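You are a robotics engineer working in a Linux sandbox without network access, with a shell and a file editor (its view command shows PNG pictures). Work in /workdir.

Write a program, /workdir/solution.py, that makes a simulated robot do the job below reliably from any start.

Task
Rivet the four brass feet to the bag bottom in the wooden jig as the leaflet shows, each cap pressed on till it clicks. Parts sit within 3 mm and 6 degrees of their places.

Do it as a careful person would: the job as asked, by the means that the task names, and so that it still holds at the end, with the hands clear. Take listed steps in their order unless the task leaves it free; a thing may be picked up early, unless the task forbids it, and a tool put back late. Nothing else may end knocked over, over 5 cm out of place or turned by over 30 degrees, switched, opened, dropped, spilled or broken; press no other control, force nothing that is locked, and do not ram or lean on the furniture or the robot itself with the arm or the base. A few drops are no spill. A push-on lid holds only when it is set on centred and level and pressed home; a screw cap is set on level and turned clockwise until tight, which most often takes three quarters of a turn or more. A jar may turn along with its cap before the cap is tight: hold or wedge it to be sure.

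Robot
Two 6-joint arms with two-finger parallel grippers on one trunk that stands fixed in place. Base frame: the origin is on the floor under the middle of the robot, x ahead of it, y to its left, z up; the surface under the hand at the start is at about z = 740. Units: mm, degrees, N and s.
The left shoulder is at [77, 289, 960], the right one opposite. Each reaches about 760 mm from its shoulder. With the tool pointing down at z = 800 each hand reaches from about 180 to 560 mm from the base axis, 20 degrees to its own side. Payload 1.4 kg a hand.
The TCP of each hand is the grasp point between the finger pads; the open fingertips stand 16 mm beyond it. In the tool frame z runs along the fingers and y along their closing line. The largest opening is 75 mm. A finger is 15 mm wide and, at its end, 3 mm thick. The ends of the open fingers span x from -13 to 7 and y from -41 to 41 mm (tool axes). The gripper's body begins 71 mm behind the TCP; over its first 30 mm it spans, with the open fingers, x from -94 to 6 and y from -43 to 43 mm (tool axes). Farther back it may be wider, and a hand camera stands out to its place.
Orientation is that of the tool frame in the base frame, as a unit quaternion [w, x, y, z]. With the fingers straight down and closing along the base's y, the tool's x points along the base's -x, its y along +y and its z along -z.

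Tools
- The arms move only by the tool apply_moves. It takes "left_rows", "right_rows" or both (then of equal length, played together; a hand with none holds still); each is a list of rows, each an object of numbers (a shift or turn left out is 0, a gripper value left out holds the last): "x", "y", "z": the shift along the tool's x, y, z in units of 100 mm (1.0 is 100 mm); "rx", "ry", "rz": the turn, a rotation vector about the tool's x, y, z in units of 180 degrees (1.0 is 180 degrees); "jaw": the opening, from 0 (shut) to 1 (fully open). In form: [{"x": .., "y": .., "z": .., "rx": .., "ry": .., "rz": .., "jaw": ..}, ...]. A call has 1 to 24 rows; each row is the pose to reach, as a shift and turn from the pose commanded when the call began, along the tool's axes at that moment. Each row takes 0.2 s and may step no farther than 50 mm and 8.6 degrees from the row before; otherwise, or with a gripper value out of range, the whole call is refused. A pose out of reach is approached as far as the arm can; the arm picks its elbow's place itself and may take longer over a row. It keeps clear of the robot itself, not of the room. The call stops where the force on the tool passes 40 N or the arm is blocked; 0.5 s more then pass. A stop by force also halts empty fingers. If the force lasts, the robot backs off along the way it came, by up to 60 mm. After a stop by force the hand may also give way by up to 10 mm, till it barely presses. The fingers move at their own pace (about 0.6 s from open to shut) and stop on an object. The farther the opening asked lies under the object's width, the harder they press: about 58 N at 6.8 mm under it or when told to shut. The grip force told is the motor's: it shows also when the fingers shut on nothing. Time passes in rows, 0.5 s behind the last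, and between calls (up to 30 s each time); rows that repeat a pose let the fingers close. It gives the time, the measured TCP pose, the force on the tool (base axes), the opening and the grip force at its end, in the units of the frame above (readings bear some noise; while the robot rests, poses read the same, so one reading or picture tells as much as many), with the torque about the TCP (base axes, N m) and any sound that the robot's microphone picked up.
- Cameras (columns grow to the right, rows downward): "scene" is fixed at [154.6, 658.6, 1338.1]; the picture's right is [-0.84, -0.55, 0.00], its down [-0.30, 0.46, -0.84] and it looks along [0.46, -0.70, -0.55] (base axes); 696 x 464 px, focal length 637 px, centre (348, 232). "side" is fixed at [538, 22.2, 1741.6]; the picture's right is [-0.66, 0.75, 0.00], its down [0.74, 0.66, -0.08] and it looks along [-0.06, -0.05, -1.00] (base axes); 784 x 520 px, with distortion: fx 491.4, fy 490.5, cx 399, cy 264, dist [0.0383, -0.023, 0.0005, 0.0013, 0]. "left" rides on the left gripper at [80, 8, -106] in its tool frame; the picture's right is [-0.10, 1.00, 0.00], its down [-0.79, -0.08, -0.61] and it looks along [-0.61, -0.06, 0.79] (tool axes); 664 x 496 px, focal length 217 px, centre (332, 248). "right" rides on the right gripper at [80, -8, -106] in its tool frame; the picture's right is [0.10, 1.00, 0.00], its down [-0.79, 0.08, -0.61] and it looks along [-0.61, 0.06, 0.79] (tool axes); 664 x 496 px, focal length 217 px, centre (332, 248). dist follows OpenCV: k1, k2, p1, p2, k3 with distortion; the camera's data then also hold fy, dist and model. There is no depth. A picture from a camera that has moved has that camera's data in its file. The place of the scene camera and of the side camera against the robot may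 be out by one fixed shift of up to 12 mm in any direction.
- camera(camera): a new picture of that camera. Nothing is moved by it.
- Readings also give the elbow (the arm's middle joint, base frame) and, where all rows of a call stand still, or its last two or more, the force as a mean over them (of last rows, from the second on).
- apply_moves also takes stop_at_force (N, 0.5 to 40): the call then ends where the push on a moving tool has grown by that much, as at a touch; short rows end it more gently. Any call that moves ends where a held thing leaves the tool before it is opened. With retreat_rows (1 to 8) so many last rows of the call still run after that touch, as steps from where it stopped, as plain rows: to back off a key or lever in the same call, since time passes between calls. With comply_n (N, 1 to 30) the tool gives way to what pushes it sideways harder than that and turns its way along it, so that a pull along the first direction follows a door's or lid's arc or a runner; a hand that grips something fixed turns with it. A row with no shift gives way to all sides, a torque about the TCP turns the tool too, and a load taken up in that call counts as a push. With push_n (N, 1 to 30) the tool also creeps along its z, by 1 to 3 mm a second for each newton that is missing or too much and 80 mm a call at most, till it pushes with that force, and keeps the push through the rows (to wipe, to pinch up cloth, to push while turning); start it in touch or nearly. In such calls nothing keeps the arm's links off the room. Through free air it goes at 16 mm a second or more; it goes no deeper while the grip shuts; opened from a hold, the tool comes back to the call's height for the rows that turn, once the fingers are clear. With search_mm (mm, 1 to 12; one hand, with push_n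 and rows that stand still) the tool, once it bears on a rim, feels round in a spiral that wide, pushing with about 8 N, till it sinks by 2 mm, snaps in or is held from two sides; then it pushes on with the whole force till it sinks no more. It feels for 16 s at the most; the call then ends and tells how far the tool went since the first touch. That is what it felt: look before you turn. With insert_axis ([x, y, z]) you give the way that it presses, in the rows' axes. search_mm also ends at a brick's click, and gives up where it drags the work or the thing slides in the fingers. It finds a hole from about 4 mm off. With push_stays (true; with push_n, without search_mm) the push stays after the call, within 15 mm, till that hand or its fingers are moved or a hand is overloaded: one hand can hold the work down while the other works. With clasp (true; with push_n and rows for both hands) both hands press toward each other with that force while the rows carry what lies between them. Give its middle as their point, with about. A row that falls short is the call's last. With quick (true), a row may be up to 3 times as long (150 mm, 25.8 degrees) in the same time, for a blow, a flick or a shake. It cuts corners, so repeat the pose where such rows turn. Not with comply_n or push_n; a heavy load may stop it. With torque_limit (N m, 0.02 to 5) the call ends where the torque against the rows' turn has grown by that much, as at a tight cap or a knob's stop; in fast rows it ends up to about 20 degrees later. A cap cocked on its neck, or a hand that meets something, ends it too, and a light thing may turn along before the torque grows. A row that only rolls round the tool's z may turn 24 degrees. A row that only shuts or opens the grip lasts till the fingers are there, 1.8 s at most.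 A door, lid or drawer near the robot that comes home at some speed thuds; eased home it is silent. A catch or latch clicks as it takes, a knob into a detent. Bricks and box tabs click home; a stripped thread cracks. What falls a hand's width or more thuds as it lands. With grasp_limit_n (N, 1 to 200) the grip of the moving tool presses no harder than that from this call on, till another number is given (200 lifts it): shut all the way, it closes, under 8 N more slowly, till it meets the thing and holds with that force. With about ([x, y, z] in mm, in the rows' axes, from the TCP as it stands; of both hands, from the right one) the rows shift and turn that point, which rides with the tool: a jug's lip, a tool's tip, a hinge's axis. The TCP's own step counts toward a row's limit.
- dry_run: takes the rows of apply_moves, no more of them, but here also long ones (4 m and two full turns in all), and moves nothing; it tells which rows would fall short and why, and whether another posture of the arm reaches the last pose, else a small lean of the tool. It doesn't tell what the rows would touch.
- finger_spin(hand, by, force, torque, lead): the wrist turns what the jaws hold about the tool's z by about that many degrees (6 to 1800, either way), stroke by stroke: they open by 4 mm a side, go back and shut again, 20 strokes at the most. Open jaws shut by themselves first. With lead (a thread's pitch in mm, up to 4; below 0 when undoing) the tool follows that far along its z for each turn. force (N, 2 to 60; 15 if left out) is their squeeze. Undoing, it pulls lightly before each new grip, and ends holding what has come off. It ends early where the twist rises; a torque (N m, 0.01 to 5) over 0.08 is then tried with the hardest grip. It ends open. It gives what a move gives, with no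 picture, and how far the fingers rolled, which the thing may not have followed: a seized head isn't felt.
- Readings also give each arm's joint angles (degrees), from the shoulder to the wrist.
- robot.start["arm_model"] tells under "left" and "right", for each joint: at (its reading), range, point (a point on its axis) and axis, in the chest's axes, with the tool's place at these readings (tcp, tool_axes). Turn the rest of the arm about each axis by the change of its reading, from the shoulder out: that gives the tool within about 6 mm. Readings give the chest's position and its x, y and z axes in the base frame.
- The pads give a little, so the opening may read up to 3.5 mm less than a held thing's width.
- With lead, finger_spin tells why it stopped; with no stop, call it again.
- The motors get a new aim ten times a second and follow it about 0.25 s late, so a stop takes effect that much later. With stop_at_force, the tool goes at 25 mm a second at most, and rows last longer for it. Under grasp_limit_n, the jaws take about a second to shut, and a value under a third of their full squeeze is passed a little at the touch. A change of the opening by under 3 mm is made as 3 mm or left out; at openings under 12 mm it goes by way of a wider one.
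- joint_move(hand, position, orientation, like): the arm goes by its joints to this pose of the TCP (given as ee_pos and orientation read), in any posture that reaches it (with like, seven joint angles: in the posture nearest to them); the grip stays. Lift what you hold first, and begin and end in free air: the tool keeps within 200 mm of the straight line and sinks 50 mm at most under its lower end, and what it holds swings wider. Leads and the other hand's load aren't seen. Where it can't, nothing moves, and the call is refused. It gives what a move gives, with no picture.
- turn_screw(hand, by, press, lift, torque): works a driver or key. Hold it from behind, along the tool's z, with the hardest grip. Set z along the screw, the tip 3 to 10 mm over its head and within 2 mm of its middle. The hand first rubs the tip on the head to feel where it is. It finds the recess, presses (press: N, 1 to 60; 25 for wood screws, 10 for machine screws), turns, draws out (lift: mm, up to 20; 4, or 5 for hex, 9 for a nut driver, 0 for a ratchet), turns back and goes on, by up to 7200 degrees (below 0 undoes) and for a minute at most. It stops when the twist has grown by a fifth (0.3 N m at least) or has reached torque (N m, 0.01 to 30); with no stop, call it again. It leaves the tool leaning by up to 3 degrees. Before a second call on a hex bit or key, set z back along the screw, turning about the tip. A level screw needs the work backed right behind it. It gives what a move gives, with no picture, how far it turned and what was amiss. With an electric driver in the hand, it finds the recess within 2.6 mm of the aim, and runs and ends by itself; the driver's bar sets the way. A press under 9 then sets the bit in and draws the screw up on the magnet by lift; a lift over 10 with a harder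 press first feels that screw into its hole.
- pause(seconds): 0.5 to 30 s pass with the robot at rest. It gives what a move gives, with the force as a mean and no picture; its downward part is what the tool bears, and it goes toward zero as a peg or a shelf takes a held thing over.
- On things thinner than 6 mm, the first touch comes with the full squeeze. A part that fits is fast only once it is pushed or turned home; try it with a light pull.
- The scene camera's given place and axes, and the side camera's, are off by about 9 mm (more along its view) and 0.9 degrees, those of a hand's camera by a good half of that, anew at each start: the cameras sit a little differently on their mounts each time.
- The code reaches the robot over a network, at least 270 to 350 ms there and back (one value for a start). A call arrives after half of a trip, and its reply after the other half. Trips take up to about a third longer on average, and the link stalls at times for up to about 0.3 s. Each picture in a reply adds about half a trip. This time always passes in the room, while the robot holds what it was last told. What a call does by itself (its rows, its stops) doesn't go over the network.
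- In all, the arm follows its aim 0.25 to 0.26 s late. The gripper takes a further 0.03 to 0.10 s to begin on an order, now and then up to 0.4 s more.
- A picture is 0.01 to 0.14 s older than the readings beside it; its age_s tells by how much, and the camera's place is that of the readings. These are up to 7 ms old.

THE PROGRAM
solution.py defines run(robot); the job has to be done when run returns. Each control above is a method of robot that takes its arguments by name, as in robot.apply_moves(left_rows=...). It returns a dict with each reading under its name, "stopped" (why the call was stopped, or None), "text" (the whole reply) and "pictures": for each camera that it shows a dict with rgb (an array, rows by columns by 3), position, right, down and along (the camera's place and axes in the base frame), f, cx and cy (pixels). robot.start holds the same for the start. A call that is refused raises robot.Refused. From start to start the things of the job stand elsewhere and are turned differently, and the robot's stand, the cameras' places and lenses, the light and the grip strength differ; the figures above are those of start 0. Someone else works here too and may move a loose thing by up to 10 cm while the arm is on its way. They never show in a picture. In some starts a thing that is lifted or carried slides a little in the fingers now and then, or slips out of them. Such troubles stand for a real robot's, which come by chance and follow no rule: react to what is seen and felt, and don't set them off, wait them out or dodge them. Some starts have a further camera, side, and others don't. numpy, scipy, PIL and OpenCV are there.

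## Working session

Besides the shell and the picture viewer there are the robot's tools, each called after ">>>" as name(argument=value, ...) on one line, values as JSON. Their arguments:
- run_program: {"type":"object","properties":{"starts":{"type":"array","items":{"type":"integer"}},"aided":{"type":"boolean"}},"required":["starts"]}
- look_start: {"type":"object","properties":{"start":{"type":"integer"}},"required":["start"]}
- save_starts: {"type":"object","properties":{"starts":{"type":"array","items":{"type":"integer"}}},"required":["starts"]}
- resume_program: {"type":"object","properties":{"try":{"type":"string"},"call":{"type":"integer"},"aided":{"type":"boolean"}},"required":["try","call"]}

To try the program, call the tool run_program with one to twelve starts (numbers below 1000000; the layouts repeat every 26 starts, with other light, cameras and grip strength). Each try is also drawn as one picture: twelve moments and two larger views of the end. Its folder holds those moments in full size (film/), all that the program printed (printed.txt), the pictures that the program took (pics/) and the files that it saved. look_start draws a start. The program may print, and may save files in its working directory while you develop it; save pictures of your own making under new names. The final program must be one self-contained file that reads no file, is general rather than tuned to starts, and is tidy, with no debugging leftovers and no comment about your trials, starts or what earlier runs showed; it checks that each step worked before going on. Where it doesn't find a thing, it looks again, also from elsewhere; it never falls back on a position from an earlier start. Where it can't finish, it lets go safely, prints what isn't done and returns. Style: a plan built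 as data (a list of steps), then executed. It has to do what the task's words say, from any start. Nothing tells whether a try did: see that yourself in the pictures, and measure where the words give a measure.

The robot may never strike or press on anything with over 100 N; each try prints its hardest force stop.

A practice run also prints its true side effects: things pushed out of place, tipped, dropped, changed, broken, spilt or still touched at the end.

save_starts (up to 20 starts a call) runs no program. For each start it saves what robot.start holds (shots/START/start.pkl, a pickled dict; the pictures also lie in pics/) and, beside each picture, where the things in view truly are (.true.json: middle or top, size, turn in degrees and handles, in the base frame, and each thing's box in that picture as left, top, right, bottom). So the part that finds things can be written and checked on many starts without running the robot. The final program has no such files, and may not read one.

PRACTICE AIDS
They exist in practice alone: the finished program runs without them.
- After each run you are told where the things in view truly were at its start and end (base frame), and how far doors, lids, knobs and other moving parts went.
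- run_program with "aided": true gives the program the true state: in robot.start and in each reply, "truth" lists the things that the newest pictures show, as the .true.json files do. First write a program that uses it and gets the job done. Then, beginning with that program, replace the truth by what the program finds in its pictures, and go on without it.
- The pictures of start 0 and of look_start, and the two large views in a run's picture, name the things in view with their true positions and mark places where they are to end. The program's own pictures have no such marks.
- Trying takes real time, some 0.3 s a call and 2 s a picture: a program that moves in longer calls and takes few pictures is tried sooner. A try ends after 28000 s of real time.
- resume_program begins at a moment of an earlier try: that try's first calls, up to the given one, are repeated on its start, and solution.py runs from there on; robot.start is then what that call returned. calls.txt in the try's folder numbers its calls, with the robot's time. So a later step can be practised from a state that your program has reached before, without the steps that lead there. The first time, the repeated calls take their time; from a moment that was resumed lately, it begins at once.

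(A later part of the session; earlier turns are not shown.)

>>> run_program(starts=[53,54,55,56,57,58,59,60,61,64,65,66], aided=true)

```text
start 53: the program ran to its end; ended at 658 s after 376 calls; force stops 0; side effects: none; picture: runs/044_start53/film.png
truly, at the start (base frame, mm): red bottom panel middle [556.0, 90.0, 755.0], turned -93.0 degrees; bottom stiffener middle [643.0, 85.0, 756.0], turned -93.0 degrees; brass bag foot middle [423.0, 233.0, 754.0], turned 148.0 degrees; brass bag foot middle [566.0, 264.0, 754.0], turned -127.0 degrees; brass bag foot middle [363.0, 104.0, 754.0], turned 34.0 degrees; brass bag foot middle [716.0, 327.0, 754.0], turned 86.0 degrees; rivet cap middle [529.0, -39.0, 746.0], turned 157.0 degrees; rivet cap middle [499.0, -91.0, 746.0], turned 73.0 degrees; rivet cap middle [543.0, -184.0, 746.0], turned -57.0 degrees; rivet cap middle [358.0, -219.0, 746.0], turned -31.0 degrees; black cord lock plunger middle [460.0, 437.0, 763.0], turned -90.0 degrees; panel rest middle [601.0, 87.0, 747.0], turned -93.0 degrees; teal cord lock plunger middle [520.0, 437.0, 763.0], turned -90.0 degrees
truly, at the end (base frame, mm): red bottom panel middle [460.0, 79.0, 765.0], turned -90.0 degrees; bottom stiffener middle [460.0, 79.0, 769.0], turned 90.0 degrees; brass bag foot middle [476.0, 155.0, 764.0], turned 147.0 degrees; brass bag foot middle [444.0, 5.0, 764.0], turned -160.0 degrees; brass bag foot middle [476.0, 5.0, 764.0], turned 15.0 degrees; brass bag foot middle [445.0, 155.0, 764.0], turned 67.0 degrees; rivet cap middle [476.0, 155.0, 778.0], turned 169.0 degrees; rivet cap middle [444.0, 5.0, 778.0], turned 86.0 degrees; rivet cap middle [445.0, 155.0, 777.0], turned -29.0 degrees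; rivet cap middle [476.0, 5.0, 778.0], turned -18.0 degrees; panel rest middle [599.0, 90.0, 747.0], turned -93.0 degrees; black cord lock plunger middle [460.0, 437.0, 763.0], turned -90.0 degrees; teal cord lock plunger middle [520.0, 437.0, 763.0], turned -90.0 degrees; spring block middle [520.0, 465.0, 746.0], turned -90.0 degrees; red cord lock plunger middle [580.0, 437.0, 763.0], turned -90.0 degrees; cord lock spring middle [520.0, 493.0, 755.0], turned -90.0 degrees
All four feet are riveted.
calls 376 cpu 51

start 54: the program ran to its end; ended at 699 s after 371 calls; force stops 0; side effects: none; picture: runs/044_start54/film.png
truly, at the start (base frame, mm): red bottom panel middle [609.0, 17.0, 755.0], turned -92.0 degrees; bottom stiffener middle [696.0, 14.0, 756.0], turned -92.0 degrees; brass bag foot middle [402.0, -76.0, 754.0], turned 122.0 degrees; brass bag foot middle [369.0, 122.0, 754.0], turned 137.0 degrees; brass bag foot middle [447.0, 9.0, 754.0], turned 71.0 degrees; brass bag foot middle [577.0, 270.0, 754.0], turned 140.0 degrees; rivet cap middle [461.0, 105.0, 746.0], turned -53.0 degrees; rivet cap middle [512.0, -211.0, 746.0], turned 174.0 degrees; rivet cap middle [422.0, 97.0, 746.0], turned -48.0 degrees; rivet cap middle [609.0, -171.0, 746.0], turned 117.0 degrees; black cord lock plunger middle [510.0, 337.0, 763.0], turned -90.0 degrees; teal cord lock plunger middle [570.0, 337.0, 763.0], turned -90.0 degrees; cord lock spring middle [510.0, 393.0, 755.0], turned -90.0 degrees; spring block middle [570.0, 365.0, 746.0], turned -90.0 degrees; cord lock spring middle [570.0, 393.0, 755.0], turned -90.0 degrees; red cord lock plunger middle [630.0, 337.0, 763.0], turned -90.0 degrees
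truly, at the end (base frame, mm): red bottom panel middle [510.0, -19.0, 765.0], turned -90.0 degrees; bottom stiffener middle [510.0, -19.0, 769.0], turned -90.0 degrees; brass bag foot middle [527.0, -95.0, 764.0], turned 123.0 degrees; brass bag foot middle [526.0, 56.0, 764.0], turned 137.0 degrees; brass bag foot middle [494.0, -95.0, 764.0], turned 70.0 degrees; brass bag foot middle [494.0, 56.0, 764.0], turned 109.0 degrees; rivet cap middle [494.0, 56.0, 777.0], turned -54.0 degrees; rivet cap middle [527.0, -95.0, 778.0], turned 174.0 degrees; rivet cap middle [526.0, 55.0, 778.0], turned -48.0 degrees; rivet cap middle [494.0, -95.0, 778.0], turned 132.0 degrees; black cord lock plunger middle [510.0, 337.0, 763.0], turned -90.0 degrees; cord lock spring middle [510.0, 393.0, 755.0], turned -90.0 degrees; teal cord lock plunger middle [570.0, 337.0, 763.0], turned -90.0 degrees; spring block middle [570.0, 365.0, 746.0], turned -90.0 degrees; cord lock spring middle [570.0, 393.0, 755.0], turned -90.0 degrees; red cord lock plunger middle [630.0, 337.0, 763.0], turned -90.0 degrees
All four feet are riveted.
calls 371 cpu 71

start 55: the program ran to its end; ended at 654 s after 351 calls; force stops 0; side effects: none; picture: runs/044_start55/film.png
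truly, at the start (base frame, mm): red bottom panel middle [560.0, -20.0, 755.0], turned -90.0 degrees; bottom stiffener middle [647.0, -20.0, 756.0], turned -90.0 degrees; brass bag foot middle [501.0, 132.0, 754.0], turned -104.0 degrees; brass bag foot middle [569.0, 175.0, 754.0], turned 4.0 degrees; brass bag foot middle [414.0, 193.0, 754.0], turned -120.0 degrees; brass bag foot middle [576.0, 114.0, 754.0], turned 144.0 degrees; rivet cap middle [415.0, -226.0, 746.0], turned -37.0 degrees; rivet cap middle [511.0, -275.0, 746.0], turned -3.0 degrees; rivet cap middle [626.0, -171.0, 746.0], turned 155.0 degrees; rivet cap middle [583.0, -275.0, 746.0], turned 168.0 degrees; cord lock spring middle [460.0, 393.0, 755.0], turned -90.0 degrees; black cord lock plunger middle [460.0, 337.0, 763.0], turned -90.0 degrees; cord lock spring middle [520.0, 393.0, 755.0], turned -90.0 degrees; teal cord lock plunger middle [520.0, 337.0, 763.0], turned -90.0 degrees; spring block middle [520.0, 365.0, 746.0], turned -90.0 degrees; cord lock spring middle [580.0, 393.0, 755.0], turned -90.0 degrees
truly, at the end (base frame, mm): red bottom panel middle [460.0, -19.0, 765.0], turned -90.0 degrees; bottom stiffener middle [460.0, -21.0, 769.0], turned -89.0 degrees; brass bag foot middle [476.0, 55.0, 764.0], turned -119.0 degrees; brass bag foot middle [444.0, -95.0, 764.0], turned -25.0 degrees; brass bag foot middle [476.0, -95.0, 764.0], turned -149.0 degrees; brass bag foot middle [444.0, 55.0, 764.0], turned 130.0 degrees; rivet cap middle [476.0, -94.0, 778.0], turned -21.0 degrees; rivet cap middle [476.0, 55.0, 777.0], turned 42.0 degrees; rivet cap middle [444.0, 55.0, 778.0], turned -173.0 degrees; rivet cap middle [445.0, -95.0, 778.0], turned -160.0 degrees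; black cord lock plunger middle [460.0, 337.0, 763.0], turned -90.0 degrees; teal cord lock plunger middle [520.0, 337.0, 763.0], turned -90.0 degrees; cord lock spring middle [460.0, 393.0, 755.0], turned -90.0 degrees; spring block middle [520.0, 365.0, 746.0], turned -90.0 degrees; red cord lock plunger middle [580.0, 337.0, 763.0], turned -90.0 degrees; cord lock spring middle [520.0, 393.0, 755.0], turned -90.0 degrees
All four feet are riveted.
calls 351 cpu 59

start 56: the program ran to its end; ended at 598 s after 342 calls; force stops 0; side effects: none; picture: runs/044_start56/film.png
truly, at the start (base frame, mm): red bottom panel middle [554.0, 69.0, 755.0], turned -89.0 degrees; bottom stiffener middle [641.0, 71.0, 756.0], turned -89.0 degrees; brass bag foot middle [473.0, 235.0, 754.0], turned 170.0 degrees; brass bag foot middle [516.0, 353.0, 754.0], turned 114.0 degrees; brass bag foot middle [459.0, 282.0, 754.0], turned 96.0 degrees; brass bag foot middle [578.0, 252.0, 754.0], turned 105.0 degrees; rivet cap middle [605.0, -72.0, 746.0], turned -73.0 degrees; rivet cap middle [377.0, 43.0, 746.0], turned -159.0 degrees; rivet cap middle [378.0, -46.0, 746.0], turned -171.0 degrees; rivet cap middle [574.0, -119.0, 746.0], turned 102.0 degrees; black cord lock plunger middle [460.0, 437.0, 763.0], turned -90.0 degrees; cord lock spring middle [460.0, 493.0, 755.0], turned -90.0 degrees; teal cord lock plunger middle [520.0, 437.0, 763.0], turned -90.0 degrees; cord lock spring middle [520.0, 493.0, 755.0], turned -90.0 degrees; spring block middle [520.0, 465.0, 746.0], turned -90.0 degrees; panel rest middle [599.0, 70.0, 747.0], turned -89.0 degrees
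truly, at the end (base frame, mm): red bottom panel middle [460.0, 80.0, 765.0], turned -90.0 degrees; bottom stiffener middle [460.0, 81.0, 769.0], turned -90.0 degrees; brass bag foot middle [476.0, 155.0, 764.0], turned 169.0 degrees; brass bag foot middle [444.0, 5.0, 764.0], turned 81.0 degrees; brass bag foot middle [476.0, 5.0, 764.0], turned 66.0 degrees; brass bag foot middle [444.0, 155.0, 764.0], turned 89.0 degrees; rivet cap middle [444.0, 156.0, 778.0], turned -45.0 degrees; rivet cap middle [476.0, 5.0, 778.0], turned -146.0 degrees; rivet cap middle [476.0, 155.0, 777.0], turned -142.0 degrees; rivet cap middle [445.0, 5.0, 778.0], turned 130.0 degrees; black cord lock plunger middle [460.0, 437.0, 763.0], turned -90.0 degrees; panel rest middle [597.0, 71.0, 747.0], turned -89.0 degrees; teal cord lock plunger middle [520.0, 437.0, 763.0], turned -90.0 degrees; cord lock spring middle [460.0, 493.0, 755.0], turned -90.0 degrees; spring block middle [520.0, 465.0, 746.0], turned -90.0 degrees; red cord lock plunger middle [580.0, 437.0, 763.0], turned -90.0 degrees
All four feet are riveted.
calls 342 cpu 49

start 57: the program ran to its end; ended at 697 s after 371 calls; force stops 0; side effects: none; picture: runs/044_start57/film.png
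truly, at the start (base frame, mm): red bottom panel middle [562.0, -4.0, 755.0], turned -98.0 degrees; bottom stiffener middle [648.0, -16.0, 756.0], turned -98.0 degrees; brass bag foot middle [348.0, 127.0, 754.0], turned 160.0 degrees; brass bag foot middle [376.0, 260.0, 754.0], turned 83.0 degrees; brass bag foot middle [556.0, 206.0, 754.0], turned -92.0 degrees; brass bag foot middle [449.0, 122.0, 754.0], turned -20.0 degrees; rivet cap middle [349.0, -213.0, 746.0], turned -170.0 degrees; rivet cap middle [614.0, -192.0, 746.0], turned 11.0 degrees; rivet cap middle [533.0, -136.0, 746.0], turned -134.0 degrees; rivet cap middle [423.0, -231.0, 746.0], turned -80.0 degrees; black cord lock plunger middle [460.0, 287.0, 763.0], turned -90.0 degrees; teal cord lock plunger middle [520.0, 287.0, 763.0], turned -90.0 degrees; cord lock spring middle [460.0, 343.0, 755.0], turned -90.0 degrees; spring block middle [520.0, 315.0, 746.0], turned -90.0 degrees; cord lock spring middle [520.0, 343.0, 755.0], turned -90.0 degrees; red cord lock plunger middle [580.0, 287.0, 763.0], turned -90.0 degrees
truly, at the end (base frame, mm): red bottom panel middle [459.0, -70.0, 765.0], turned -90.0 degrees; bottom stiffener middle [459.0, -70.0, 769.0], turned -90.0 degrees; brass bag foot middle [475.0, -145.0, 764.0], turned 117.0 degrees; brass bag foot middle [444.0, 5.0, 764.0], turned -107.0 degrees; brass bag foot middle [444.0, -145.0, 764.0], turned -52.0 degrees; rivet cap middle [476.0, -144.0, 778.0], turned -168.0 degrees; rivet cap middle [444.0, 5.0, 777.0], turned 25.0 degrees; rivet cap middle [444.0, -145.0, 777.0], turned -134.0 degrees; rivet cap middle [476.0, 5.0, 778.0], turned -66.0 degrees; black cord lock plunger middle [460.0, 287.0, 763.0], turned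 -90.0 degrees; teal cord lock plunger middle [520.0, 287.0, 763.0], turned -90.0 degrees; cord lock spring middle [460.0, 343.0, 755.0], turned -90.0 degrees; spring block middle [520.0, 315.0, 746.0], turned -90.0 degrees; cord lock spring middle [520.0, 343.0, 755.0], turned -90.0 degrees; red cord lock plunger middle [580.0, 287.0, 763.0], turned -90.0 degrees; cord lock spring middle [580.0, 343.0, 755.0], turned -90.0 degrees
stand foot 1 in its pocket: the foot is not where it was
All four feet are riveted.
calls 371 cpu 82

start 58: the program ran to its end; ended at 588 s after 335 calls; force stops 0; side effects: none; picture: runs/044_start58/film.png
truly, at the start (base frame, mm): red bottom panel middle [561.0, -23.0, 755.0], turned -94.0 degrees; bottom stiffener middle [648.0, -29.0, 756.0], turned -94.0 degrees; brass bag foot middle [350.0, -58.0, 754.0], turned 25.0 degrees; brass bag foot middle [488.0, 161.0, 754.0], turned -57.0 degrees; brass bag foot middle [329.0, -14.0, 754.0], turned -153.0 degrees; brass bag foot middle [578.0, 170.0, 754.0], turned 93.0 degrees; rivet cap middle [362.0, 113.0, 746.0], turned -143.0 degrees; rivet cap middle [473.0, -213.0, 746.0], turned 78.0 degrees; rivet cap middle [395.0, -162.0, 746.0], turned 125.0 degrees; rivet cap middle [434.0, -260.0, 746.0], turned 0.0 degrees; black cord lock plunger middle [460.0, 337.0, 763.0], turned -90.0 degrees; panel rest middle [606.0, -26.0, 747.0], turned -94.0 degrees; teal cord lock plunger middle [520.0, 337.0, 763.0], turned -90.0 degrees; cord lock spring middle [460.0, 393.0, 755.0], turned -90.0 degrees; spring block middle [520.0, 365.0, 746.0], turned -90.0 degrees; red cord lock plunger middle [580.0, 337.0, 763.0], turned -90.0 degrees
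truly, at the end (base frame, mm): red bottom panel middle [459.0, -19.0, 765.0], turned -90.0 degrees; bottom stiffener middle [459.0, -19.0, 769.0], turned -90.0 degrees; brass bag foot middle [476.0, -95.0, 764.0], turned 12.0 degrees; brass bag foot middle [475.0, 55.0, 764.0], turned -136.0 degrees; brass bag foot middle [443.0, 55.0, 764.0], turned 79.0 degrees; rivet cap middle [475.0, 55.0, 778.0], turned -140.0 degrees; rivet cap middle [444.0, 56.0, 778.0], turned 111.0 degrees; rivet cap middle [476.0, -95.0, 778.0], turned 128.0 degrees; rivet cap middle [444.0, -95.0, 778.0], turned 19.0 degrees; black cord lock plunger middle [460.0, 337.0, 763.0], turned -90.0 degrees; teal cord lock plunger middle [520.0, 337.0, 763.0], turned -90.0 degrees; spring block middle [520.0, 365.0, 746.0], turned -90.0 degrees; red cord lock plunger middle [580.0, 337.0, 763.0], turned -90.0 degrees; panel rest middle [607.0, -30.0, 747.0], turned -94.0 degrees
All four feet are riveted.
calls 335 cpu 46

start 59: the program ran to its end; ended at 611 s after 339 calls; force stops 0; side effects: none; picture: runs/044_start59/film.png
truly, at the start (base frame, mm): red bottom panel middle [545.0, -16.0, 755.0], turned -91.0 degrees; bottom stiffener middle [632.0, -17.0, 756.0], turned -91.0 degrees; brass bag foot middle [500.0, 265.0, 754.0], turned 12.0 degrees; brass bag foot middle [311.0, 65.0, 754.0], turned -176.0 degrees; brass bag foot middle [367.0, -29.0, 754.0], turned 152.0 degrees; brass bag foot middle [572.0, 145.0, 754.0], turned -158.0 degrees; rivet cap middle [540.0, -192.0, 746.0], turned 66.0 degrees; rivet cap middle [667.0, -240.0, 746.0], turned -32.0 degrees; rivet cap middle [396.0, -224.0, 746.0], turned -10.0 degrees; rivet cap middle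 [306.0, -25.0, 746.0], turned -21.0 degrees; panel rest middle [590.0, -17.0, 747.0], turned -91.0 degrees; black cord lock plunger middle [460.0, 337.0, 763.0], turned -90.0 degrees; teal cord lock plunger middle [520.0, 337.0, 763.0], turned -90.0 degrees; cord lock spring middle [460.0, 393.0, 755.0], turned -90.0 degrees; spring block middle [520.0, 365.0, 746.0], turned -90.0 degrees
truly, at the end (base frame, mm): red bottom panel middle [460.0, -19.0, 765.0], turned -90.0 degrees; bottom stiffener middle [460.0, -20.0, 769.0], turned -89.0 degrees; brass bag foot middle [445.0, -95.0, 764.0], turned -20.0 degrees; brass bag foot middle [475.0, 55.0, 764.0], turned -163.0 degrees; brass bag foot middle [476.0, -95.0, 764.0], turned 151.0 degrees; brass bag foot middle [444.0, 55.0, 764.0], turned -173.0 degrees; rivet cap middle [445.0, -95.0, 778.0], turned 80.0 degrees; rivet cap middle [444.0, 55.0, 777.0], turned 12.0 degrees; rivet cap middle [476.0, -95.0, 778.0], turned 4.0 degrees; rivet cap middle [475.0, 55.0, 778.0], turned 8.0 degrees; black cord lock plunger middle [460.0, 337.0, 763.0], turned -90.0 degrees; cord lock spring middle [460.0, 393.0, 755.0], turned -90.0 degrees; teal cord lock plunger middle [520.0, 337.0, 763.0], turned -90.0 degrees; spring block middle [520.0, 365.0, 746.0], turned -90.0 degrees; cord lock spring middle [520.0, 393.0, 755.0], turned -90.0 degrees; red cord lock plunger middle [580.0, 337.0, 763.0], turned -90.0 degrees
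All four feet are riveted.
calls 339 cpu 46

start 60: the program ran to its end; ended at 827 s after 441 calls; force stops 0; side effects: none; picture: runs/044_start60/film.png
truly, at the start (base frame, mm): red bottom panel middle [548.0, -38.0, 755.0], turned -92.0 degrees; bottom stiffener middle [635.0, -40.0, 756.0], turned -92.0 degrees; brass bag foot middle [279.0, 20.0, 754.0], turned 12.0 degrees; brass bag foot middle [326.0, 57.0, 754.0], turned 164.0 degrees; brass bag foot middle [399.0, 80.0, 754.0], turned -31.0 degrees; brass bag foot middle [416.0, 215.0, 754.0], turned -121.0 degrees; rivet cap middle [307.0, -78.0, 746.0], turned -90.0 degrees; rivet cap middle [402.0, -297.0, 746.0], turned 85.0 degrees; rivet cap middle [343.0, -261.0, 746.0], turned 24.0 degrees; rivet cap middle [490.0, -216.0, 746.0], turned 24.0 degrees; black cord lock plunger middle [460.0, 287.0, 763.0], turned -90.0 degrees; teal cord lock plunger middle [520.0, 287.0, 763.0], turned -90.0 degrees; cord lock spring middle [460.0, 343.0, 755.0], turned -90.0 degrees; spring block middle [520.0, 315.0, 746.0], turned -90.0 degrees; panel rest middle [593.0, -39.0, 747.0], turned -92.0 degrees; red cord lock plunger middle [580.0, 287.0, 763.0], turned -90.0 degrees
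truly, at the end (base frame, mm): red bottom panel middle [459.0, -70.0, 765.0], turned 90.0 degrees; bottom stiffener middle [459.0, -70.0, 769.0], turned -89.0 degrees; brass bag foot middle [476.0, -145.0, 764.0], turned -22.0 degrees; brass bag foot middle [475.0, 5.0, 764.0], turned 145.0 degrees; brass bag foot middle [444.0, -146.0, 764.0], turned -62.0 degrees; brass bag foot middle [444.0, 4.0, 764.0], turned -140.0 degrees; rivet cap middle [444.0, -146.0, 777.0], turned -124.0 degrees; rivet cap middle [475.0, 4.0, 778.0], turned 118.0 degrees; rivet cap middle [475.0, -145.0, 778.0], turned 36.0 degrees; rivet cap middle [444.0, 5.0, 778.0], turned 51.0 degrees; black cord lock plunger middle [460.0, 287.0, 763.0], turned -90.0 degrees; cord lock spring middle [460.0, 343.0, 755.0], turned -90.0 degrees; teal cord lock plunger middle [520.0, 287.0, 763.0], turned -90.0 degrees; spring block middle [520.0, 315.0, 746.0], turned -90.0 degrees; cord lock spring middle [520.0, 343.0, 755.0], turned -90.0 degrees; red cord lock plunger middle [580.0, 287.0, 763.0], turned -90.0 degrees
All four feet are riveted.
calls 441 cpu 81

start 61: the program ran to its end; ended at 696 s after 372 calls; force stops 0; side effects: none; picture: runs/044_start61/film.png
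truly, at the start (base frame, mm): red bottom panel middle [559.0, 197.0, 755.0], turned -90.0 degrees; bottom stiffener middle [646.0, 197.0, 756.0], turned -90.0 degrees; brass bag foot middle [327.0, 119.0, 754.0], turned 102.0 degrees; brass bag foot middle [391.0, 345.0, 754.0], turned -28.0 degrees; brass bag foot middle [455.0, 233.0, 754.0], turned 103.0 degrees; brass bag foot middle [372.0, 163.0, 754.0], turned 18.0 degrees; rivet cap middle [506.0, -228.0, 746.0], turned -96.0 degrees; rivet cap middle [402.0, 33.0, 746.0], turned -77.0 degrees; rivet cap middle [655.0, -44.0, 746.0], turned 158.0 degrees; rivet cap middle [361.0, 51.0, 746.0], turned -139.0 degrees; black cord lock plunger middle [460.0, 437.0, 763.0], turned -90.0 degrees; panel rest middle [604.0, 197.0, 747.0], turned -90.0 degrees; teal cord lock plunger middle [520.0, 437.0, 763.0], turned -90.0 degrees; cord lock spring middle [460.0, 493.0, 755.0], turned -90.0 degrees; spring block middle [520.0, 465.0, 746.0], turned -90.0 degrees; red cord lock plunger middle [580.0, 437.0, 763.0], turned -90.0 degrees
truly, at the end (base frame, mm): red bottom panel middle [459.0, 79.0, 765.0], turned 90.0 degrees; bottom stiffener middle [459.0, 80.0, 769.0], turned 91.0 degrees; brass bag foot middle [476.0, 5.0, 764.0], turned 105.0 degrees; brass bag foot middle [443.0, 155.0, 764.0], turned 106.0 degrees; brass bag foot middle [444.0, 5.0, 764.0], turned 20.0 degrees; rivet cap middle [476.0, 5.0, 778.0], turned -63.0 degrees; rivet cap middle [444.0, 5.0, 777.0], turned -105.0 degrees; rivet cap middle [443.0, 155.0, 777.0], turned -169.0 degrees; rivet cap middle [475.0, 155.0, 778.0], turned -107.0 degrees; black cord lock plunger middle [460.0, 437.0, 763.0], turned -90.0 degrees;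 panel rest middle [603.0, 198.0, 747.0], turned -90.0 degrees; teal cord lock plunger middle [520.0, 437.0, 763.0], turned -90.0 degrees; spring block middle [520.0, 465.0, 746.0], turned -90.0 degrees; red cord lock plunger middle [580.0, 437.0, 763.0], turned -90.0 degrees
lay the stiffener on the panel: the stiffener is not where it was
All four feet are riveted.
calls 372 cpu 65

start 64: the program ran to its end; ended at 677 s after 363 calls; force stops 0; side effects: none; picture: runs/044_start64/film.png
truly, at the start (base frame, mm): red bottom panel middle [606.0, -120.0, 755.0], turned -96.0 degrees; bottom stiffener middle [692.0, -128.0, 756.0], turned -96.0 degrees; brass bag foot middle [575.0, -273.0, 754.0], turned 49.0 degrees; brass bag foot middle [579.0, 176.0, 754.0], turned -79.0 degrees; brass bag foot middle [689.0, 74.0, 754.0], turned -19.0 degrees; brass bag foot middle [432.0, 15.0, 754.0], turned 29.0 degrees; rivet cap middle [399.0, -101.0, 746.0], turned -18.0 degrees; rivet cap middle [421.0, -394.0, 746.0], turned 86.0 degrees; rivet cap middle [401.0, -171.0, 746.0], turned 73.0 degrees; rivet cap middle [351.0, -332.0, 746.0], turned 91.0 degrees; cord lock spring middle [510.0, 293.0, 755.0], turned -90.0 degrees; black cord lock plunger middle [510.0, 237.0, 763.0], turned -90.0 degrees; panel rest middle [651.0, -124.0, 747.0], turned -96.0 degrees; cord lock spring middle [570.0, 293.0, 755.0], turned -90.0 degrees; spring block middle [570.0, 265.0, 746.0], turned -90.0 degrees; teal cord lock plunger middle [570.0, 237.0, 763.0], turned -90.0 degrees
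truly, at the end (base frame, mm): red bottom panel middle [509.0, -119.0, 765.0], turned -90.0 degrees; bottom stiffener middle [509.0, -121.0, 769.0], turned -90.0 degrees; brass bag foot middle [526.0, -45.0, 764.0], turned 77.0 degrees; brass bag foot middle [493.0, -195.0, 764.0], turned -142.0 degrees; brass bag foot middle [493.0, -45.0, 764.0], turned -61.0 degrees; brass bag foot middle [526.0, -195.0, 764.0], turned 1.0 degrees; rivet cap middle [493.0, -45.0, 778.0], turned -15.0 degrees; rivet cap middle [526.0, -45.0, 777.0], turned 133.0 degrees; rivet cap middle [493.0, -195.0, 777.0], turned 60.0 degrees; rivet cap middle [526.0, -195.0, 778.0], turned 111.0 degrees; black cord lock plunger middle [510.0, 237.0, 763.0], turned -90.0 degrees; cord lock spring middle [510.0, 293.0, 755.0], turned -90.0 degrees; teal cord lock plunger middle [570.0, 237.0, 763.0], turned -90.0 degrees; spring block middle [570.0, 265.0, 746.0], turned -90.0 degrees; cord lock spring middle [570.0, 293.0, 755.0], turned -90.0 degrees; red cord lock plunger middle [630.0, 237.0, 763.0], turned -90.0 degrees
All four feet are riveted.
calls 363 cpu 51

start 65: the program ran to its end; ended at 634 s after 367 calls; force stops 0; side effects: none; picture: runs/044_start65/film.png
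truly, at the start (base frame, mm): red bottom panel middle [553.0, -132.0, 755.0], turned -92.0 degrees; bottom stiffener middle [639.0, -135.0, 756.0], turned -92.0 degrees; brass bag foot middle [380.0, -52.0, 754.0], turned 69.0 degrees; brass bag foot middle [491.0, 99.0, 754.0], turned -55.0 degrees; brass bag foot middle [500.0, 179.0, 754.0], turned 21.0 degrees; brass bag foot middle [431.0, 72.0, 754.0], turned -128.0 degrees; rivet cap middle [268.0, -41.0, 746.0], turned -16.0 degrees; rivet cap middle [365.0, -190.0, 746.0], turned 51.0 degrees; rivet cap middle [622.0, -260.0, 746.0], turned 162.0 degrees; rivet cap middle [313.0, -121.0, 746.0], turned -116.0 degrees; cord lock spring middle [460.0, 343.0, 755.0], turned -90.0 degrees; black cord lock plunger middle [460.0, 287.0, 763.0], turned -90.0 degrees; cord lock spring middle [520.0, 343.0, 755.0], turned -90.0 degrees; teal cord lock plunger middle [520.0, 287.0, 763.0], turned -90.0 degrees; spring block middle [520.0, 315.0, 746.0], turned -90.0 degrees; cord lock spring middle [580.0, 343.0, 755.0], turned -90.0 degrees
truly, at the end (base frame, mm): red bottom panel middle [459.0, -69.0, 765.0], turned 90.0 degrees; bottom stiffener middle [461.0, -69.0, 769.0], turned 90.0 degrees; brass bag foot middle [476.0, -144.0, 764.0], turned 39.0 degrees; brass bag foot middle [444.0, -145.0, 764.0], turned -73.0 degrees; brass bag foot middle [444.0, 5.0, 764.0], turned -7.0 degrees; brass bag foot middle [476.0, 5.0, 764.0], turned -129.0 degrees; rivet cap middle [444.0, -145.0, 777.0], turned -48.0 degrees; rivet cap middle [476.0, 5.0, 778.0], turned 67.0 degrees; rivet cap middle [444.0, 5.0, 777.0], turned -167.0 degrees; rivet cap middle [476.0, -144.0, 777.0], turned -131.0 degrees; black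 cord lock plunger middle [460.0, 287.0, 763.0], turned -90.0 degrees; cord lock spring middle [460.0, 343.0, 755.0], turned -90.0 degrees; teal cord lock plunger middle [520.0, 287.0, 763.0], turned -90.0 degrees; spring block middle [520.0, 315.0, 746.0], turned -90.0 degrees; cord lock spring middle [520.0, 343.0, 755.0], turned -90.0 degrees; red cord lock plunger middle [580.0, 287.0, 763.0], turned -90.0 degrees
All four feet are riveted.
calls 367 cpu 47

start 66: the program ran to its end; ended at 782 s after 416 calls; force stops 0; side effects: none; picture: runs/044_start66/film.png
truly, at the start (base frame, mm): red bottom panel middle [618.0, -2.0, 755.0], turned -93.0 degrees; bottom stiffener middle [705.0, -7.0, 756.0], turned -93.0 degrees; brass bag foot middle [422.0, 46.0, 754.0], turned 69.0 degrees; brass bag foot middle [338.0, 19.0, 754.0], turned 164.0 degrees; brass bag foot middle [434.0, -9.0, 754.0], turned 118.0 degrees; brass bag foot middle [394.0, 170.0, 754.0], turned 134.0 degrees; rivet cap middle [556.0, -155.0, 746.0], turned -70.0 degrees; rivet cap middle [742.0, -208.0, 746.0], turned -155.0 degrees; rivet cap middle [527.0, -211.0, 746.0], turned 168.0 degrees; rivet cap middle [422.0, -319.0, 746.0], turned -33.0 degrees; cord lock spring middle [510.0, 393.0, 755.0], turned -90.0 degrees; black cord lock plunger middle [510.0, 337.0, 763.0], turned -90.0 degrees; cord lock spring middle [570.0, 393.0, 755.0], turned -90.0 degrees; teal cord lock plunger middle [570.0, 337.0, 763.0], turned -90.0 degrees; spring block middle [570.0, 365.0, 746.0], turned -90.0 degrees; cord lock spring middle [630.0, 393.0, 755.0], turned -90.0 degrees
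truly, at the end (base frame, mm): red bottom panel middle [509.0, -19.0, 765.0], turned -90.0 degrees; bottom stiffener middle [511.0, -20.0, 769.0], turned -90.0 degrees; brass bag foot middle [494.0, 55.0, 764.0], turned 73.0 degrees; brass bag foot middle [526.0, -95.0, 764.0], turned 134.0 degrees; brass bag foot middle [494.0, -95.0, 764.0], turned 106.0 degrees; brass bag foot middle [526.0, 55.0, 764.0], turned 123.0 degrees; rivet cap middle [494.0, -94.0, 778.0], turned -69.0 degrees; rivet cap middle [494.0, 56.0, 778.0], turned -125.0 degrees; rivet cap middle [526.0, 55.0, 778.0], turned -159.0 degrees; rivet cap middle [526.0, -95.0, 778.0], turned 0.0 degrees; black cord lock plunger middle [510.0, 337.0, 763.0], turned -90.0 degrees; cord lock spring middle [510.0, 393.0, 755.0], turned -90.0 degrees; teal cord lock plunger middle [570.0, 337.0, 763.0], turned -90.0 degrees; spring block middle [570.0, 365.0, 746.0], turned -90.0 degrees; cord lock spring middle [570.0, 393.0, 755.0], turned -90.0 degrees; red cord lock plunger middle [630.0, 337.0, 763.0], turned -90.0 degrees
press cap 4 on till it clicks: the cap can't be brought to its place as it is held
press cap 4 on till it clicks: the cap can't be brought to its place as it is held
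All four feet are riveted.
calls 416 cpu 124
```

```bash
cd /workdir; awk '/== press cap 4/,/== see that/' runs/044_start66/log.txt | grep "TAKE\|PUT\|load at\|!!\|RECOVER\|stray\|grasp\|CONF\|fit cap" | cut -c1-160
```

```text
 TAKE right cap at [ 762. -206.  740.] cost 6.7 lean50 roll0 yaw15 grip [ 7.  0. 19.] q [ 7. 75. 48.  3. 87. -2.]
    fit cap [ 762.5 -205.5  740. ] d[ 0.82  0.52  0.    0.    0.   -0.  ] share 0.84 n58
    fit cap [ 763.3 -204.8  740. ] d[ 0.81  0.66  0.   -0.    0.   -0.  ] share 0.76 n58
  CALL #329 t594 F[-5. -0.  2.] w14.8 g35 {'grasp_limit_n': 40.0} [] [737.2, -202.8, 770.0]
    fit cap [ 763.6 -204.6  740.4] d[ 0.37  0.09  0.66  0.02  0.01 -0.01] share 0.84 n31
   load at [ 758.9 -205.2  757.2] tilt 12.9 grip [ 8.14 -0.01 18.33]
 PUT cap at [420.   40.  739.8]
  !! put Trouble("the cap can't be brought to its place as it is held")
 PUT cap at [ 763.6 -204.6  740.4]
  !! put Trouble("the cap can't be brought to its place as it is held")
 RECOVER #332 Trouble("the cap can't be brought to its place as it is held")
 stray (array([ 758.5, -206.1,  740. ]), array([-0.,  0.,  1.]), 0)
 TAKE right cap at [ 759. -206.  740.] cost 6.6 lean50 roll-0 yaw15 grip [ 7.  0. 19.] q [ 7. 74. 50.  2. 87. -2.]
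    fit cap [ 758.9 -205.7  740. ] d[ 0.42  0.39  0.   -0.   -0.   -0.  ] share 0.95 n58
    fit cap [ 758.9 -204.8  740. ] d[-0.07  0.86  0.   -0.    0.    0.  ] share 0.76 n58
  CALL #352 t653 F[ 1. -0.  1.] w14.8 g33 {'grasp_limit_n': 40.0} [] [734.0, -204.2, 771.1]
    fit cap [ 759.7 -205.3  740.2] d[ 0.76  0.21  1.43 -0.02  0.01  0.01] share 0.84 n32
   load at [ 757.  -206.6  753.6] tilt 12.9 grip [13.78 -0.02 21.92]
 PUT cap at [420.   40.  739.8]
  !! put Trouble("the cap can't be brought to its place as it is held")
 PUT cap at [ 759.7 -205.3  740.2]
  !! put Trouble("the cap can't be brought to its place as it is held")
 RECOVER #355 Trouble("the cap can't be brought to its place as it is held")
 stray (array([ 757.4, -207.5,  740. ]), array([0., 0., 1.]), 0)
 TAKE right cap at [ 757. -208.  740.] cost 6.6 lean50 roll-0 yaw15 grip [ 7.  0. 19.] q [ 7. 73. 51.  1. 87. -2.]
    fit cap [ 757.3 -207.   740. ] d[-0.05  0.56  0.    0.    0.   -0.  ] share 0.95 n58
    fit cap [ 757.2 -205.6  740. ] d[-0.16  1.38  0.   -0.    0.    0.  ] share 0.62 n58
  CALL #375 t710 F[-4. -1.  1.] w14.8 g34 {'grasp_limit_n': 40.0} [] [732.0, -204.5, 770.3]
    fit cap [ 757.2 -205.5  739.9] d[ 0.41  0.12  0.79 -0.02  0.    0.01] share 0.84 n32
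   load at [ 756.8 -205.8  760.5] tilt 0.1 grip [ 7.37  0.01 18.69]
 PUT cap at [420.   40.  739.8]
    load at [419.7  39.5 759.1] tilt 0.3 grip [ 7.37  0.01 18.69]
    load at [418.7  38.8 744.4] tilt 0.5 grip [ 7.37  0.01 18.69]
    load at [421.5  41.6 739. ] tilt 0.6 grip [ 7.37  0.01 18.69]
 TAKE left cap at [420.  40. 740.] cost 1.2 lean10 roll0 yaw-30 grip [ 1.9  0.  19.3] q [35. 48. 88. 33. 90.  5.]
    fit cap [421.3  38.6 739.8] d[ 1.25 -1.42  0.   -0.   -0.   -0.  ] share 0.91 n54
    fit cap [421.   38.1 739.8] d[-0.26 -0.45  0.   -0.    0.   -0.  ] share 0.89 n54
  CALL #393 t742 F[ 0. -1. -0.] w14.8 g34 {'grasp_limit_n': 40.0} [] [411.7, 49.0, 760.1]
    fit cap [421.2  38.6 739.8] d[ 0.58 -0.23  0.24 -0.01  0.01  0.02] share 1.00 n29
   load at [420.   39.3 759.9] tilt 0.4 grip [ 1.36  0.09 20.05]
 PUT cap at [499.3  43.7 771.2]
    load at [498.8  44.4 799. ] tilt 0.1 grip [ 1.36  0.09 20.05]
    load at [499.8  43.6 787.8] tilt 0.1 grip [ 1.36  0.09 20.05]
    load at [499.4  43.3 772.3] tilt 0.1 grip [ 1.36  0.09 20.05]
    fit cap [499.5  43.8 772.8] d[ 0.21  0.07  1.56  0.1   0.05 -0.  ] share 0.92 n106
    fit cap [499.3  43.9 773.3] d[ 0.03  0.19  2.11  0.14 -0.22 -0.  ] share 0.92 n105
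 CONFIRMED cap [0.03 0.19 2.11] tilt 0.3
```

```bash
cd /workdir; ls; wc -l src/*.py; cat mk.sh; ls runs | tail -20
```

```text
__pycache__
cal1.pkl
cal1.py
cal2.pkl
cal2.py
cal3.py
cal4.pkl
cal4.py
cal5.py
caps.sh
common.py
dev.py
e1.py
e2.py
e3.py
e4.py
e5.py
ed.py
fing.pkl
fing.py
held.pkl
lay.py
ld.py
lg.sh
meas.py
mk.sh
mo.py
pics
reach.py
replay.py
res.sh
runs
rv.py
shots
sm.sh
solution.py
solution_fallback_026.py
src
st.py
start0
sv.py
t1.py
t10.pkl
t10.py
t10b.pkl
t11.py
t12.py
t13.py
t14.py
t15.py
t16.py
t17.py
t18.py
t19.py
t2.py
t20.py
t21.py
t22.py
t23.py
t24.py
t25.py
t26.py
t27.py
t28.py
t29.py
t3.pkl
t3.py
t30.py
t31.py
t32.py
t33.py
t34.py
t35.py
t36.py
t37.py
t38.py
t39.py
t4.py
t40.py
t41.py
t42.py
t43.py
t44.py
t45.py
t46.py
t47.py
t48.py
t49.py
t5.py
t50.py
t51.py
t52.py
t53.py
t54.py
t55.py
t56.py
t57.py
t58.py
t59.py
t6.py
t60.py
t61.py
t62.py
t63.py
t7.py
t70.py
t71.py
t72.py
t73.py
t74.py
t75.py
t76.py
t77.py
t78.py
t8.pkl
t8.py
t9.py
v
   290 src/arm.py
   315 src/bench.py
   108 src/devlog.py
    81 src/gripper.py
   224 src/hands.py
   198 src/holds.py
   352 src/job.py
    89 src/kin.py
    34 src/probe1.py
    31 src/probe2.py
    12 src/probe3.py
    15 src/probe4.py
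    13 src/probe5.py
    33 src/probe6.py
    25 src/probe7.py
     3 src/probe8.py
    21 src/probe9.py
    84 src/reach.py
     3 src/resume.py
   341 src/things.py
   227 src/vis.py
  2499 total
#!/bin/bash
# usage: mk.sh extra modules...
cd /workdir; (for m in kin vis things gripper arm bench reach holds hands ${JOB-job} "$@"; do cat src/$m.py; echo; echo; done) | sed -e :a -e '/^\n*$/{$d;N;ba' -e '}' > solution.py; python -m py_compile solution.py && wc -l solution.py
039_start34
039_start36
039_start38
039_start40
040_start32
041_start36
042_start30
043_start30
044_start53
044_start54
044_start55
044_start56
044_start57
044_start58
044_start59
044_start60
044_start61
044_start64
044_start65
044_start66
```

```bash
cd /workdir; cat src/hands.py
```

```text
FEELERS = np.vstack([np.zeros((2, 3)), ring(1.6, 5)[0][[0, 2, 4, 1, 3]]])


def spread_in(R, shifts, turns):
    """The covariance of a pose from its spreads along and about the axes R."""
    root = np.kron(np.eye(2), R) * np.concatenate([shifts, turns])
    return root @ root.T


def refit(bench, views, thing, reach):
    """Sets a lying thing's pose by close views; tells whether they show it within reach of its place."""
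    if not views:
        return False
    if isinstance(thing, Part):
        rough, _ = best_pose(views, thing, [thing.pose], grid(reach, 0.7))
        pose, share, count = fit_thing(views, thing, rough, bench.things, lying(2.0, 4.0), (3, 2, 2))
    elif thing.tilt > 15.0:
        pose, share, count = fit_thing(views, thing, thing.pose, bench.things, np.full(6, 1.0), (3, 2, 2))
    else:
        pose, share, count = find_flat(views, thing, thing.pose, bench.things, reach, 4.0)
    if share >= 0.55 and count >= 10:
        thing.pose = pose
    return thing.pose is pose


def is_gone(bench, views, part):
    """Whether the views show a part's place without the part."""
    _, share, count = fit_thing(views, part, part.pose, bench.things, (1.0, 1.0, 1.0, 4.0, 4.0, 1e-3), (2, 2))
    return count > 60 and share < 0.45


def look_at(bench, arm, target, distance, swing=0.0, lean=15.0):
    """A list of one view of the target, or of none where the arm has no viewpoint for it."""
    pose = viewpoint(arm, np.array(target, float), distance, bench.things, swing, lean)
    if pose is None:
        return []
    travel(arm, pose, bench.things)
    return [bench.look(arm)]


def see_load(bench, arm):
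    """Looks whether the held thing has slid or swung in the fingers, and measures how it sits there now."""
    thing, view = arm.load, bench.look(arm)
    axes, pads = arm.tool.R, arm.tool(PAD_MIDDLE)
    swung = [Pose(pads).moved(turn=axes[:, 1] * angle) @ Pose(-pads) @ thing.pose for angle in (0, -4, 4, -8, 8, -13, 13, -20, 20)]
    if isinstance(thing, Part) and thing.tilt > 60.0:
        return
    if isinstance(thing, Part):
        options = [(evidence(view, thing, [bench.jig], pose.moved(-UP * drop)) - 0.1 * k, pose.moved(-UP * drop))
                   for k, pose in enumerate(swung) for drop in range(-3, 11)]
        score, slid = max(options, key=lambda option: option[0])
        if score > max(score for score, _ in options[1:6]) + 4.0:
            pose, share, _ = fit_thing([view], thing, slid, [], spread_in(axes, (0.5, 0.3, 1.0), (0.3, 2.0, 0.3)), (2, 2))
            thing.pose = pose if share > 0.55 else thing.pose
    else:
        spread = spread_in(axes, (2.0, 0.6, 1.0), (2.0, 2.0, 1.0))
        pose, share, _ = fit_thing([view], thing, thing.pose, bench.things, spread, (4, 3, 2, 2))
        if share < 0.65:
            rough, _ = best_pose([view], thing, swung, grid(12.0, 1.0, axes.T[::2]))
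            slid, better, _ = fit_thing([view], thing, rough, bench.things, spread, (3, 2, 2))
            pose = slid if better > share + 0.15 else pose
        thing.pose = pose
    arm.grip = arm.tool.inv() @ thing.pose


def take(bench, thing, hold):
    """Looks, and closes on the thing; raises Lost where it is gone."""
    arm, jaws, thing.pose = hold.arm, thing.jaws(hold.grip), hold.pose
    others = [other for other in bench.things if other is not thing]

    def tool(height):
        closed = thing.pose @ hold.grip.inv()
        return closed.moved(upward(closed) * height)

    arm.jaw = jaws.approach if room(tool(0.0), jaws.approach, others) > 0.0 else jaws.width + NARROW
    travel(arm, tool(30.0 + thing.height), bench.things)
    seen = refit(bench, [bench.look(arm)], thing, 12.0)
    if not seen:
        if not refit(bench, look_at(bench, arm, thing.pose.p, 200.0), thing, 12.0):
            raise Lost(thing)
        travel(arm, tool(30.0 + thing.height), bench.things)
    arm.glide(tool(14.0), 8.0)
    if seen and not refit(bench, [bench.look(arm, False)], thing, 3.0):
        arm.glide(tool(30.0 + thing.height))
        if not refit(bench, [bench.look(arm)], thing, 3.0):
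            raise Lost(thing)
        arm.glide(tool(14.0), 8.0)
    arm.settle(tool(0.0), 1.3)
    arm.balks.append(arm.q)
    if arm.miss(tool(0.0)) > 4.5:
        raise Trouble(f"the fingers do not get to the {thing.name}")
    if (isinstance(thing, Plate) or thing.tilt > 45.0) and room(tool(-1.5), arm.jaw, others) < 0.0:
        arm.glide(tool(-4.0), 3.0, True)
    arm.grasp(thing.squeeze)
    grip = arm.tool.inv() @ thing.pose
    grip.p[1] = hold.grip.p[1]
    arm.load, arm.grip = thing, thing.squeezed(grip)
    arm.check_load()
    arm.balks.pop()
    spread = spread_in(arm.tool.R, (1.5, 0.4, 0.8), (0.3, 0.3, 1.0)) if isinstance(thing, Part) else lying(2.0, 2.0)
    view = bench.look(arm)
    pose, share, _ = fit_thing([view], thing, thing.pose, bench.things, spread, (3, 2, 2))
    if share > 0.5:
        thing.pose, arm.grip = pose, arm.tool.inv() @ pose


def lift(bench, arm):
    arm.glide(arm.tool.moved(UP * 22.0), 8.0)
    see_load(bench, arm)


def let_go(arm):
    """Opens the fingers and lifts them clear."""
    opening, arm.load = arm.load.jaws(arm.grip).release, None
    arm.set_jaw(opening)
    rise(arm, 30.0, upward(arm.tool))


def put(bench, arm, seat, entry=0.0):
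    """Sets the held thing down at a seat that it enters over the last entry millimetres, and keeps hold of it."""
    thing, release = arm.load, arm.load.jaws(arm.grip).release
    others = [other for other in bench.things if other is not thing]
    drop = 4 if isinstance(thing, Part) else 9 if entry else 16

    def plan():
        turned = best_turn(arm, thing, seat, arm.grip, release, others, drop, 1.0)[1]
        if turned is None:
            raise Trouble(f"the {thing.name} can't be brought to its place as it is held")
        return turned

    def tool(height, aside=0.0):
        return seat.moved(UP * height + aside) @ arm.grip.inv()

    def lowest():
        return next((height for height in range(drop) if room(tool(height), release, others) > -1.0), drop)

    def is_feasible():
        return arm.joints(tool(entry + 7.0)) is not None and room(tool(max(entry + 7.0, drop)), release, others) > -3.0

    def hover(aside):
        nonlocal seat
        for _ in range(3):
            if not is_feasible():
                seat = plan()
                travel(arm, tool(entry + 20.0), bench.things)
            arm.glide(tool(max(entry + 7.0, lowest() + 4.0), aside), 5.0)
            see_load(bench, arm)
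            if is_feasible():
                return arm.settle(tool(max(entry + 3.0, lowest()), aside), 0.9 if entry else 3.0)
        raise Trouble(f"the {thing.name} keeps sliding in the fingers")

    seat, clicks = plan(), arm.clicks
    travel(arm, tool(entry + 20.0), bench.things)
    see_load(bench, arm)
    for misses, aside in enumerate(FEELERS):
        hover(aside)
        end = lowest()
        arm.glide(tool(end - 2.5, aside), 3.0, True)
        see_load(bench, arm)
        if not entry or arm.clicks > clicks or (thing.pose.p - seat.p)[2] < max((0.4 + 0.05 * misses) * entry, end + 2.0):
            return seat
    raise Trouble(f"the {thing.name} does not go into its place")


def press_home(bench, hold):
    """Stands the shut fingertips on a cap and presses till it clicks."""
    arm = hold.arm
    arm.jaw, clicks = 0.0, arm.clicks

    def tool(height):
        return hold.pose.moved(UP * height) @ hold.grip.inv()

    travel(arm, tool(25.0), bench.things)
    bench.look(arm)
    arm.settle(tool(8.0), 1.3)
    arm.glide(tool(-3.0), 3.0, True)
    if arm.clicks == clicks:
        arm.press(TIP_CORNERS[0], (14.0, 19.0, 25.0))
    if arm.clicks == clicks:
        arm.balks.append(arm.q)
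    rise(arm, 30.0)


def slide(bench, slides, way, hold):
    """Takes the rest by a rail and slides it along a way, with the plates that lie on it."""
    arm, rest = hold.arm, bench.rest
    take(bench, rest, hold)
    places = [rest.pose.inv() @ plate.pose for plate in slides.load]
    try:
        line = [arm.calibration.joints(pose.moved(UP * 0.5) @ arm.grip.inv()) for pose in way[1:]]
        arm.follow([q for q in line if q is not None], 8.0, True)
        arm.settle(way[-1].moved(UP * 0.5) @ arm.grip.inv(), 2.5, 2, True)
        let_go(arm)
    finally:
        rest.pose = flat_pose(*rest.pose.p[:2], REST_Z, rest.pose.yaw)
        for plate, place in zip(slides.load, places):
            plate.pose = rest.pose @ place
    views = look_at(bench, arm, rest.pose.p, 220.0, 0.0, 25.0)
    for thing in [rest] + slides.load:
        refit(bench, views, thing, 12.0)


def sits_at(thing, seat):
    """Whether a thing's pose is that of its seat, however it is turned there."""
    points = HOLES if isinstance(thing, Plate) else np.outer((0.3, 0.7), UP * thing.height)
    misfit = np.abs(thing.pose(points)[:, None] - seat(points) - 0.8 * UP).max(axis=2).min(axis=1)
    return misfit.max() < 3.0


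def from_two_sides(bench, arm, point):
    return [view for swing in (30.0, -30.0) for view in look_at(bench, arm, point, 180.0, swing)]


def measure(bench, views, thing):
    """Measures how a thing that was set down lies; tells whether it is seen there."""
    rough, _ = best_pose(views, thing, [thing.pose.moved(UP * rise) for rise in np.arange(0.0, thing.entry + 1.0, 1.5)], grid(5.0, 1.0))
    spread = (2.0, 2.0, 2.0, 3.0, 3.0, 1e-3 if isinstance(thing, Part) else 2.0)
    thing.pose, share, _ = max((fit_thing(views, thing, pose, bench.things, spread, (3, 2, 2)) for pose in (thing.pose, rough)), key=lambda fit: fit[1])
    return share >= (0.72 if isinstance(thing, Foot) else 0.55)


def inspect(bench, arm, thing):
    if not measure(bench, from_two_sides(bench, arm, thing.pose.p), thing):
        raise Lost(thing)
```

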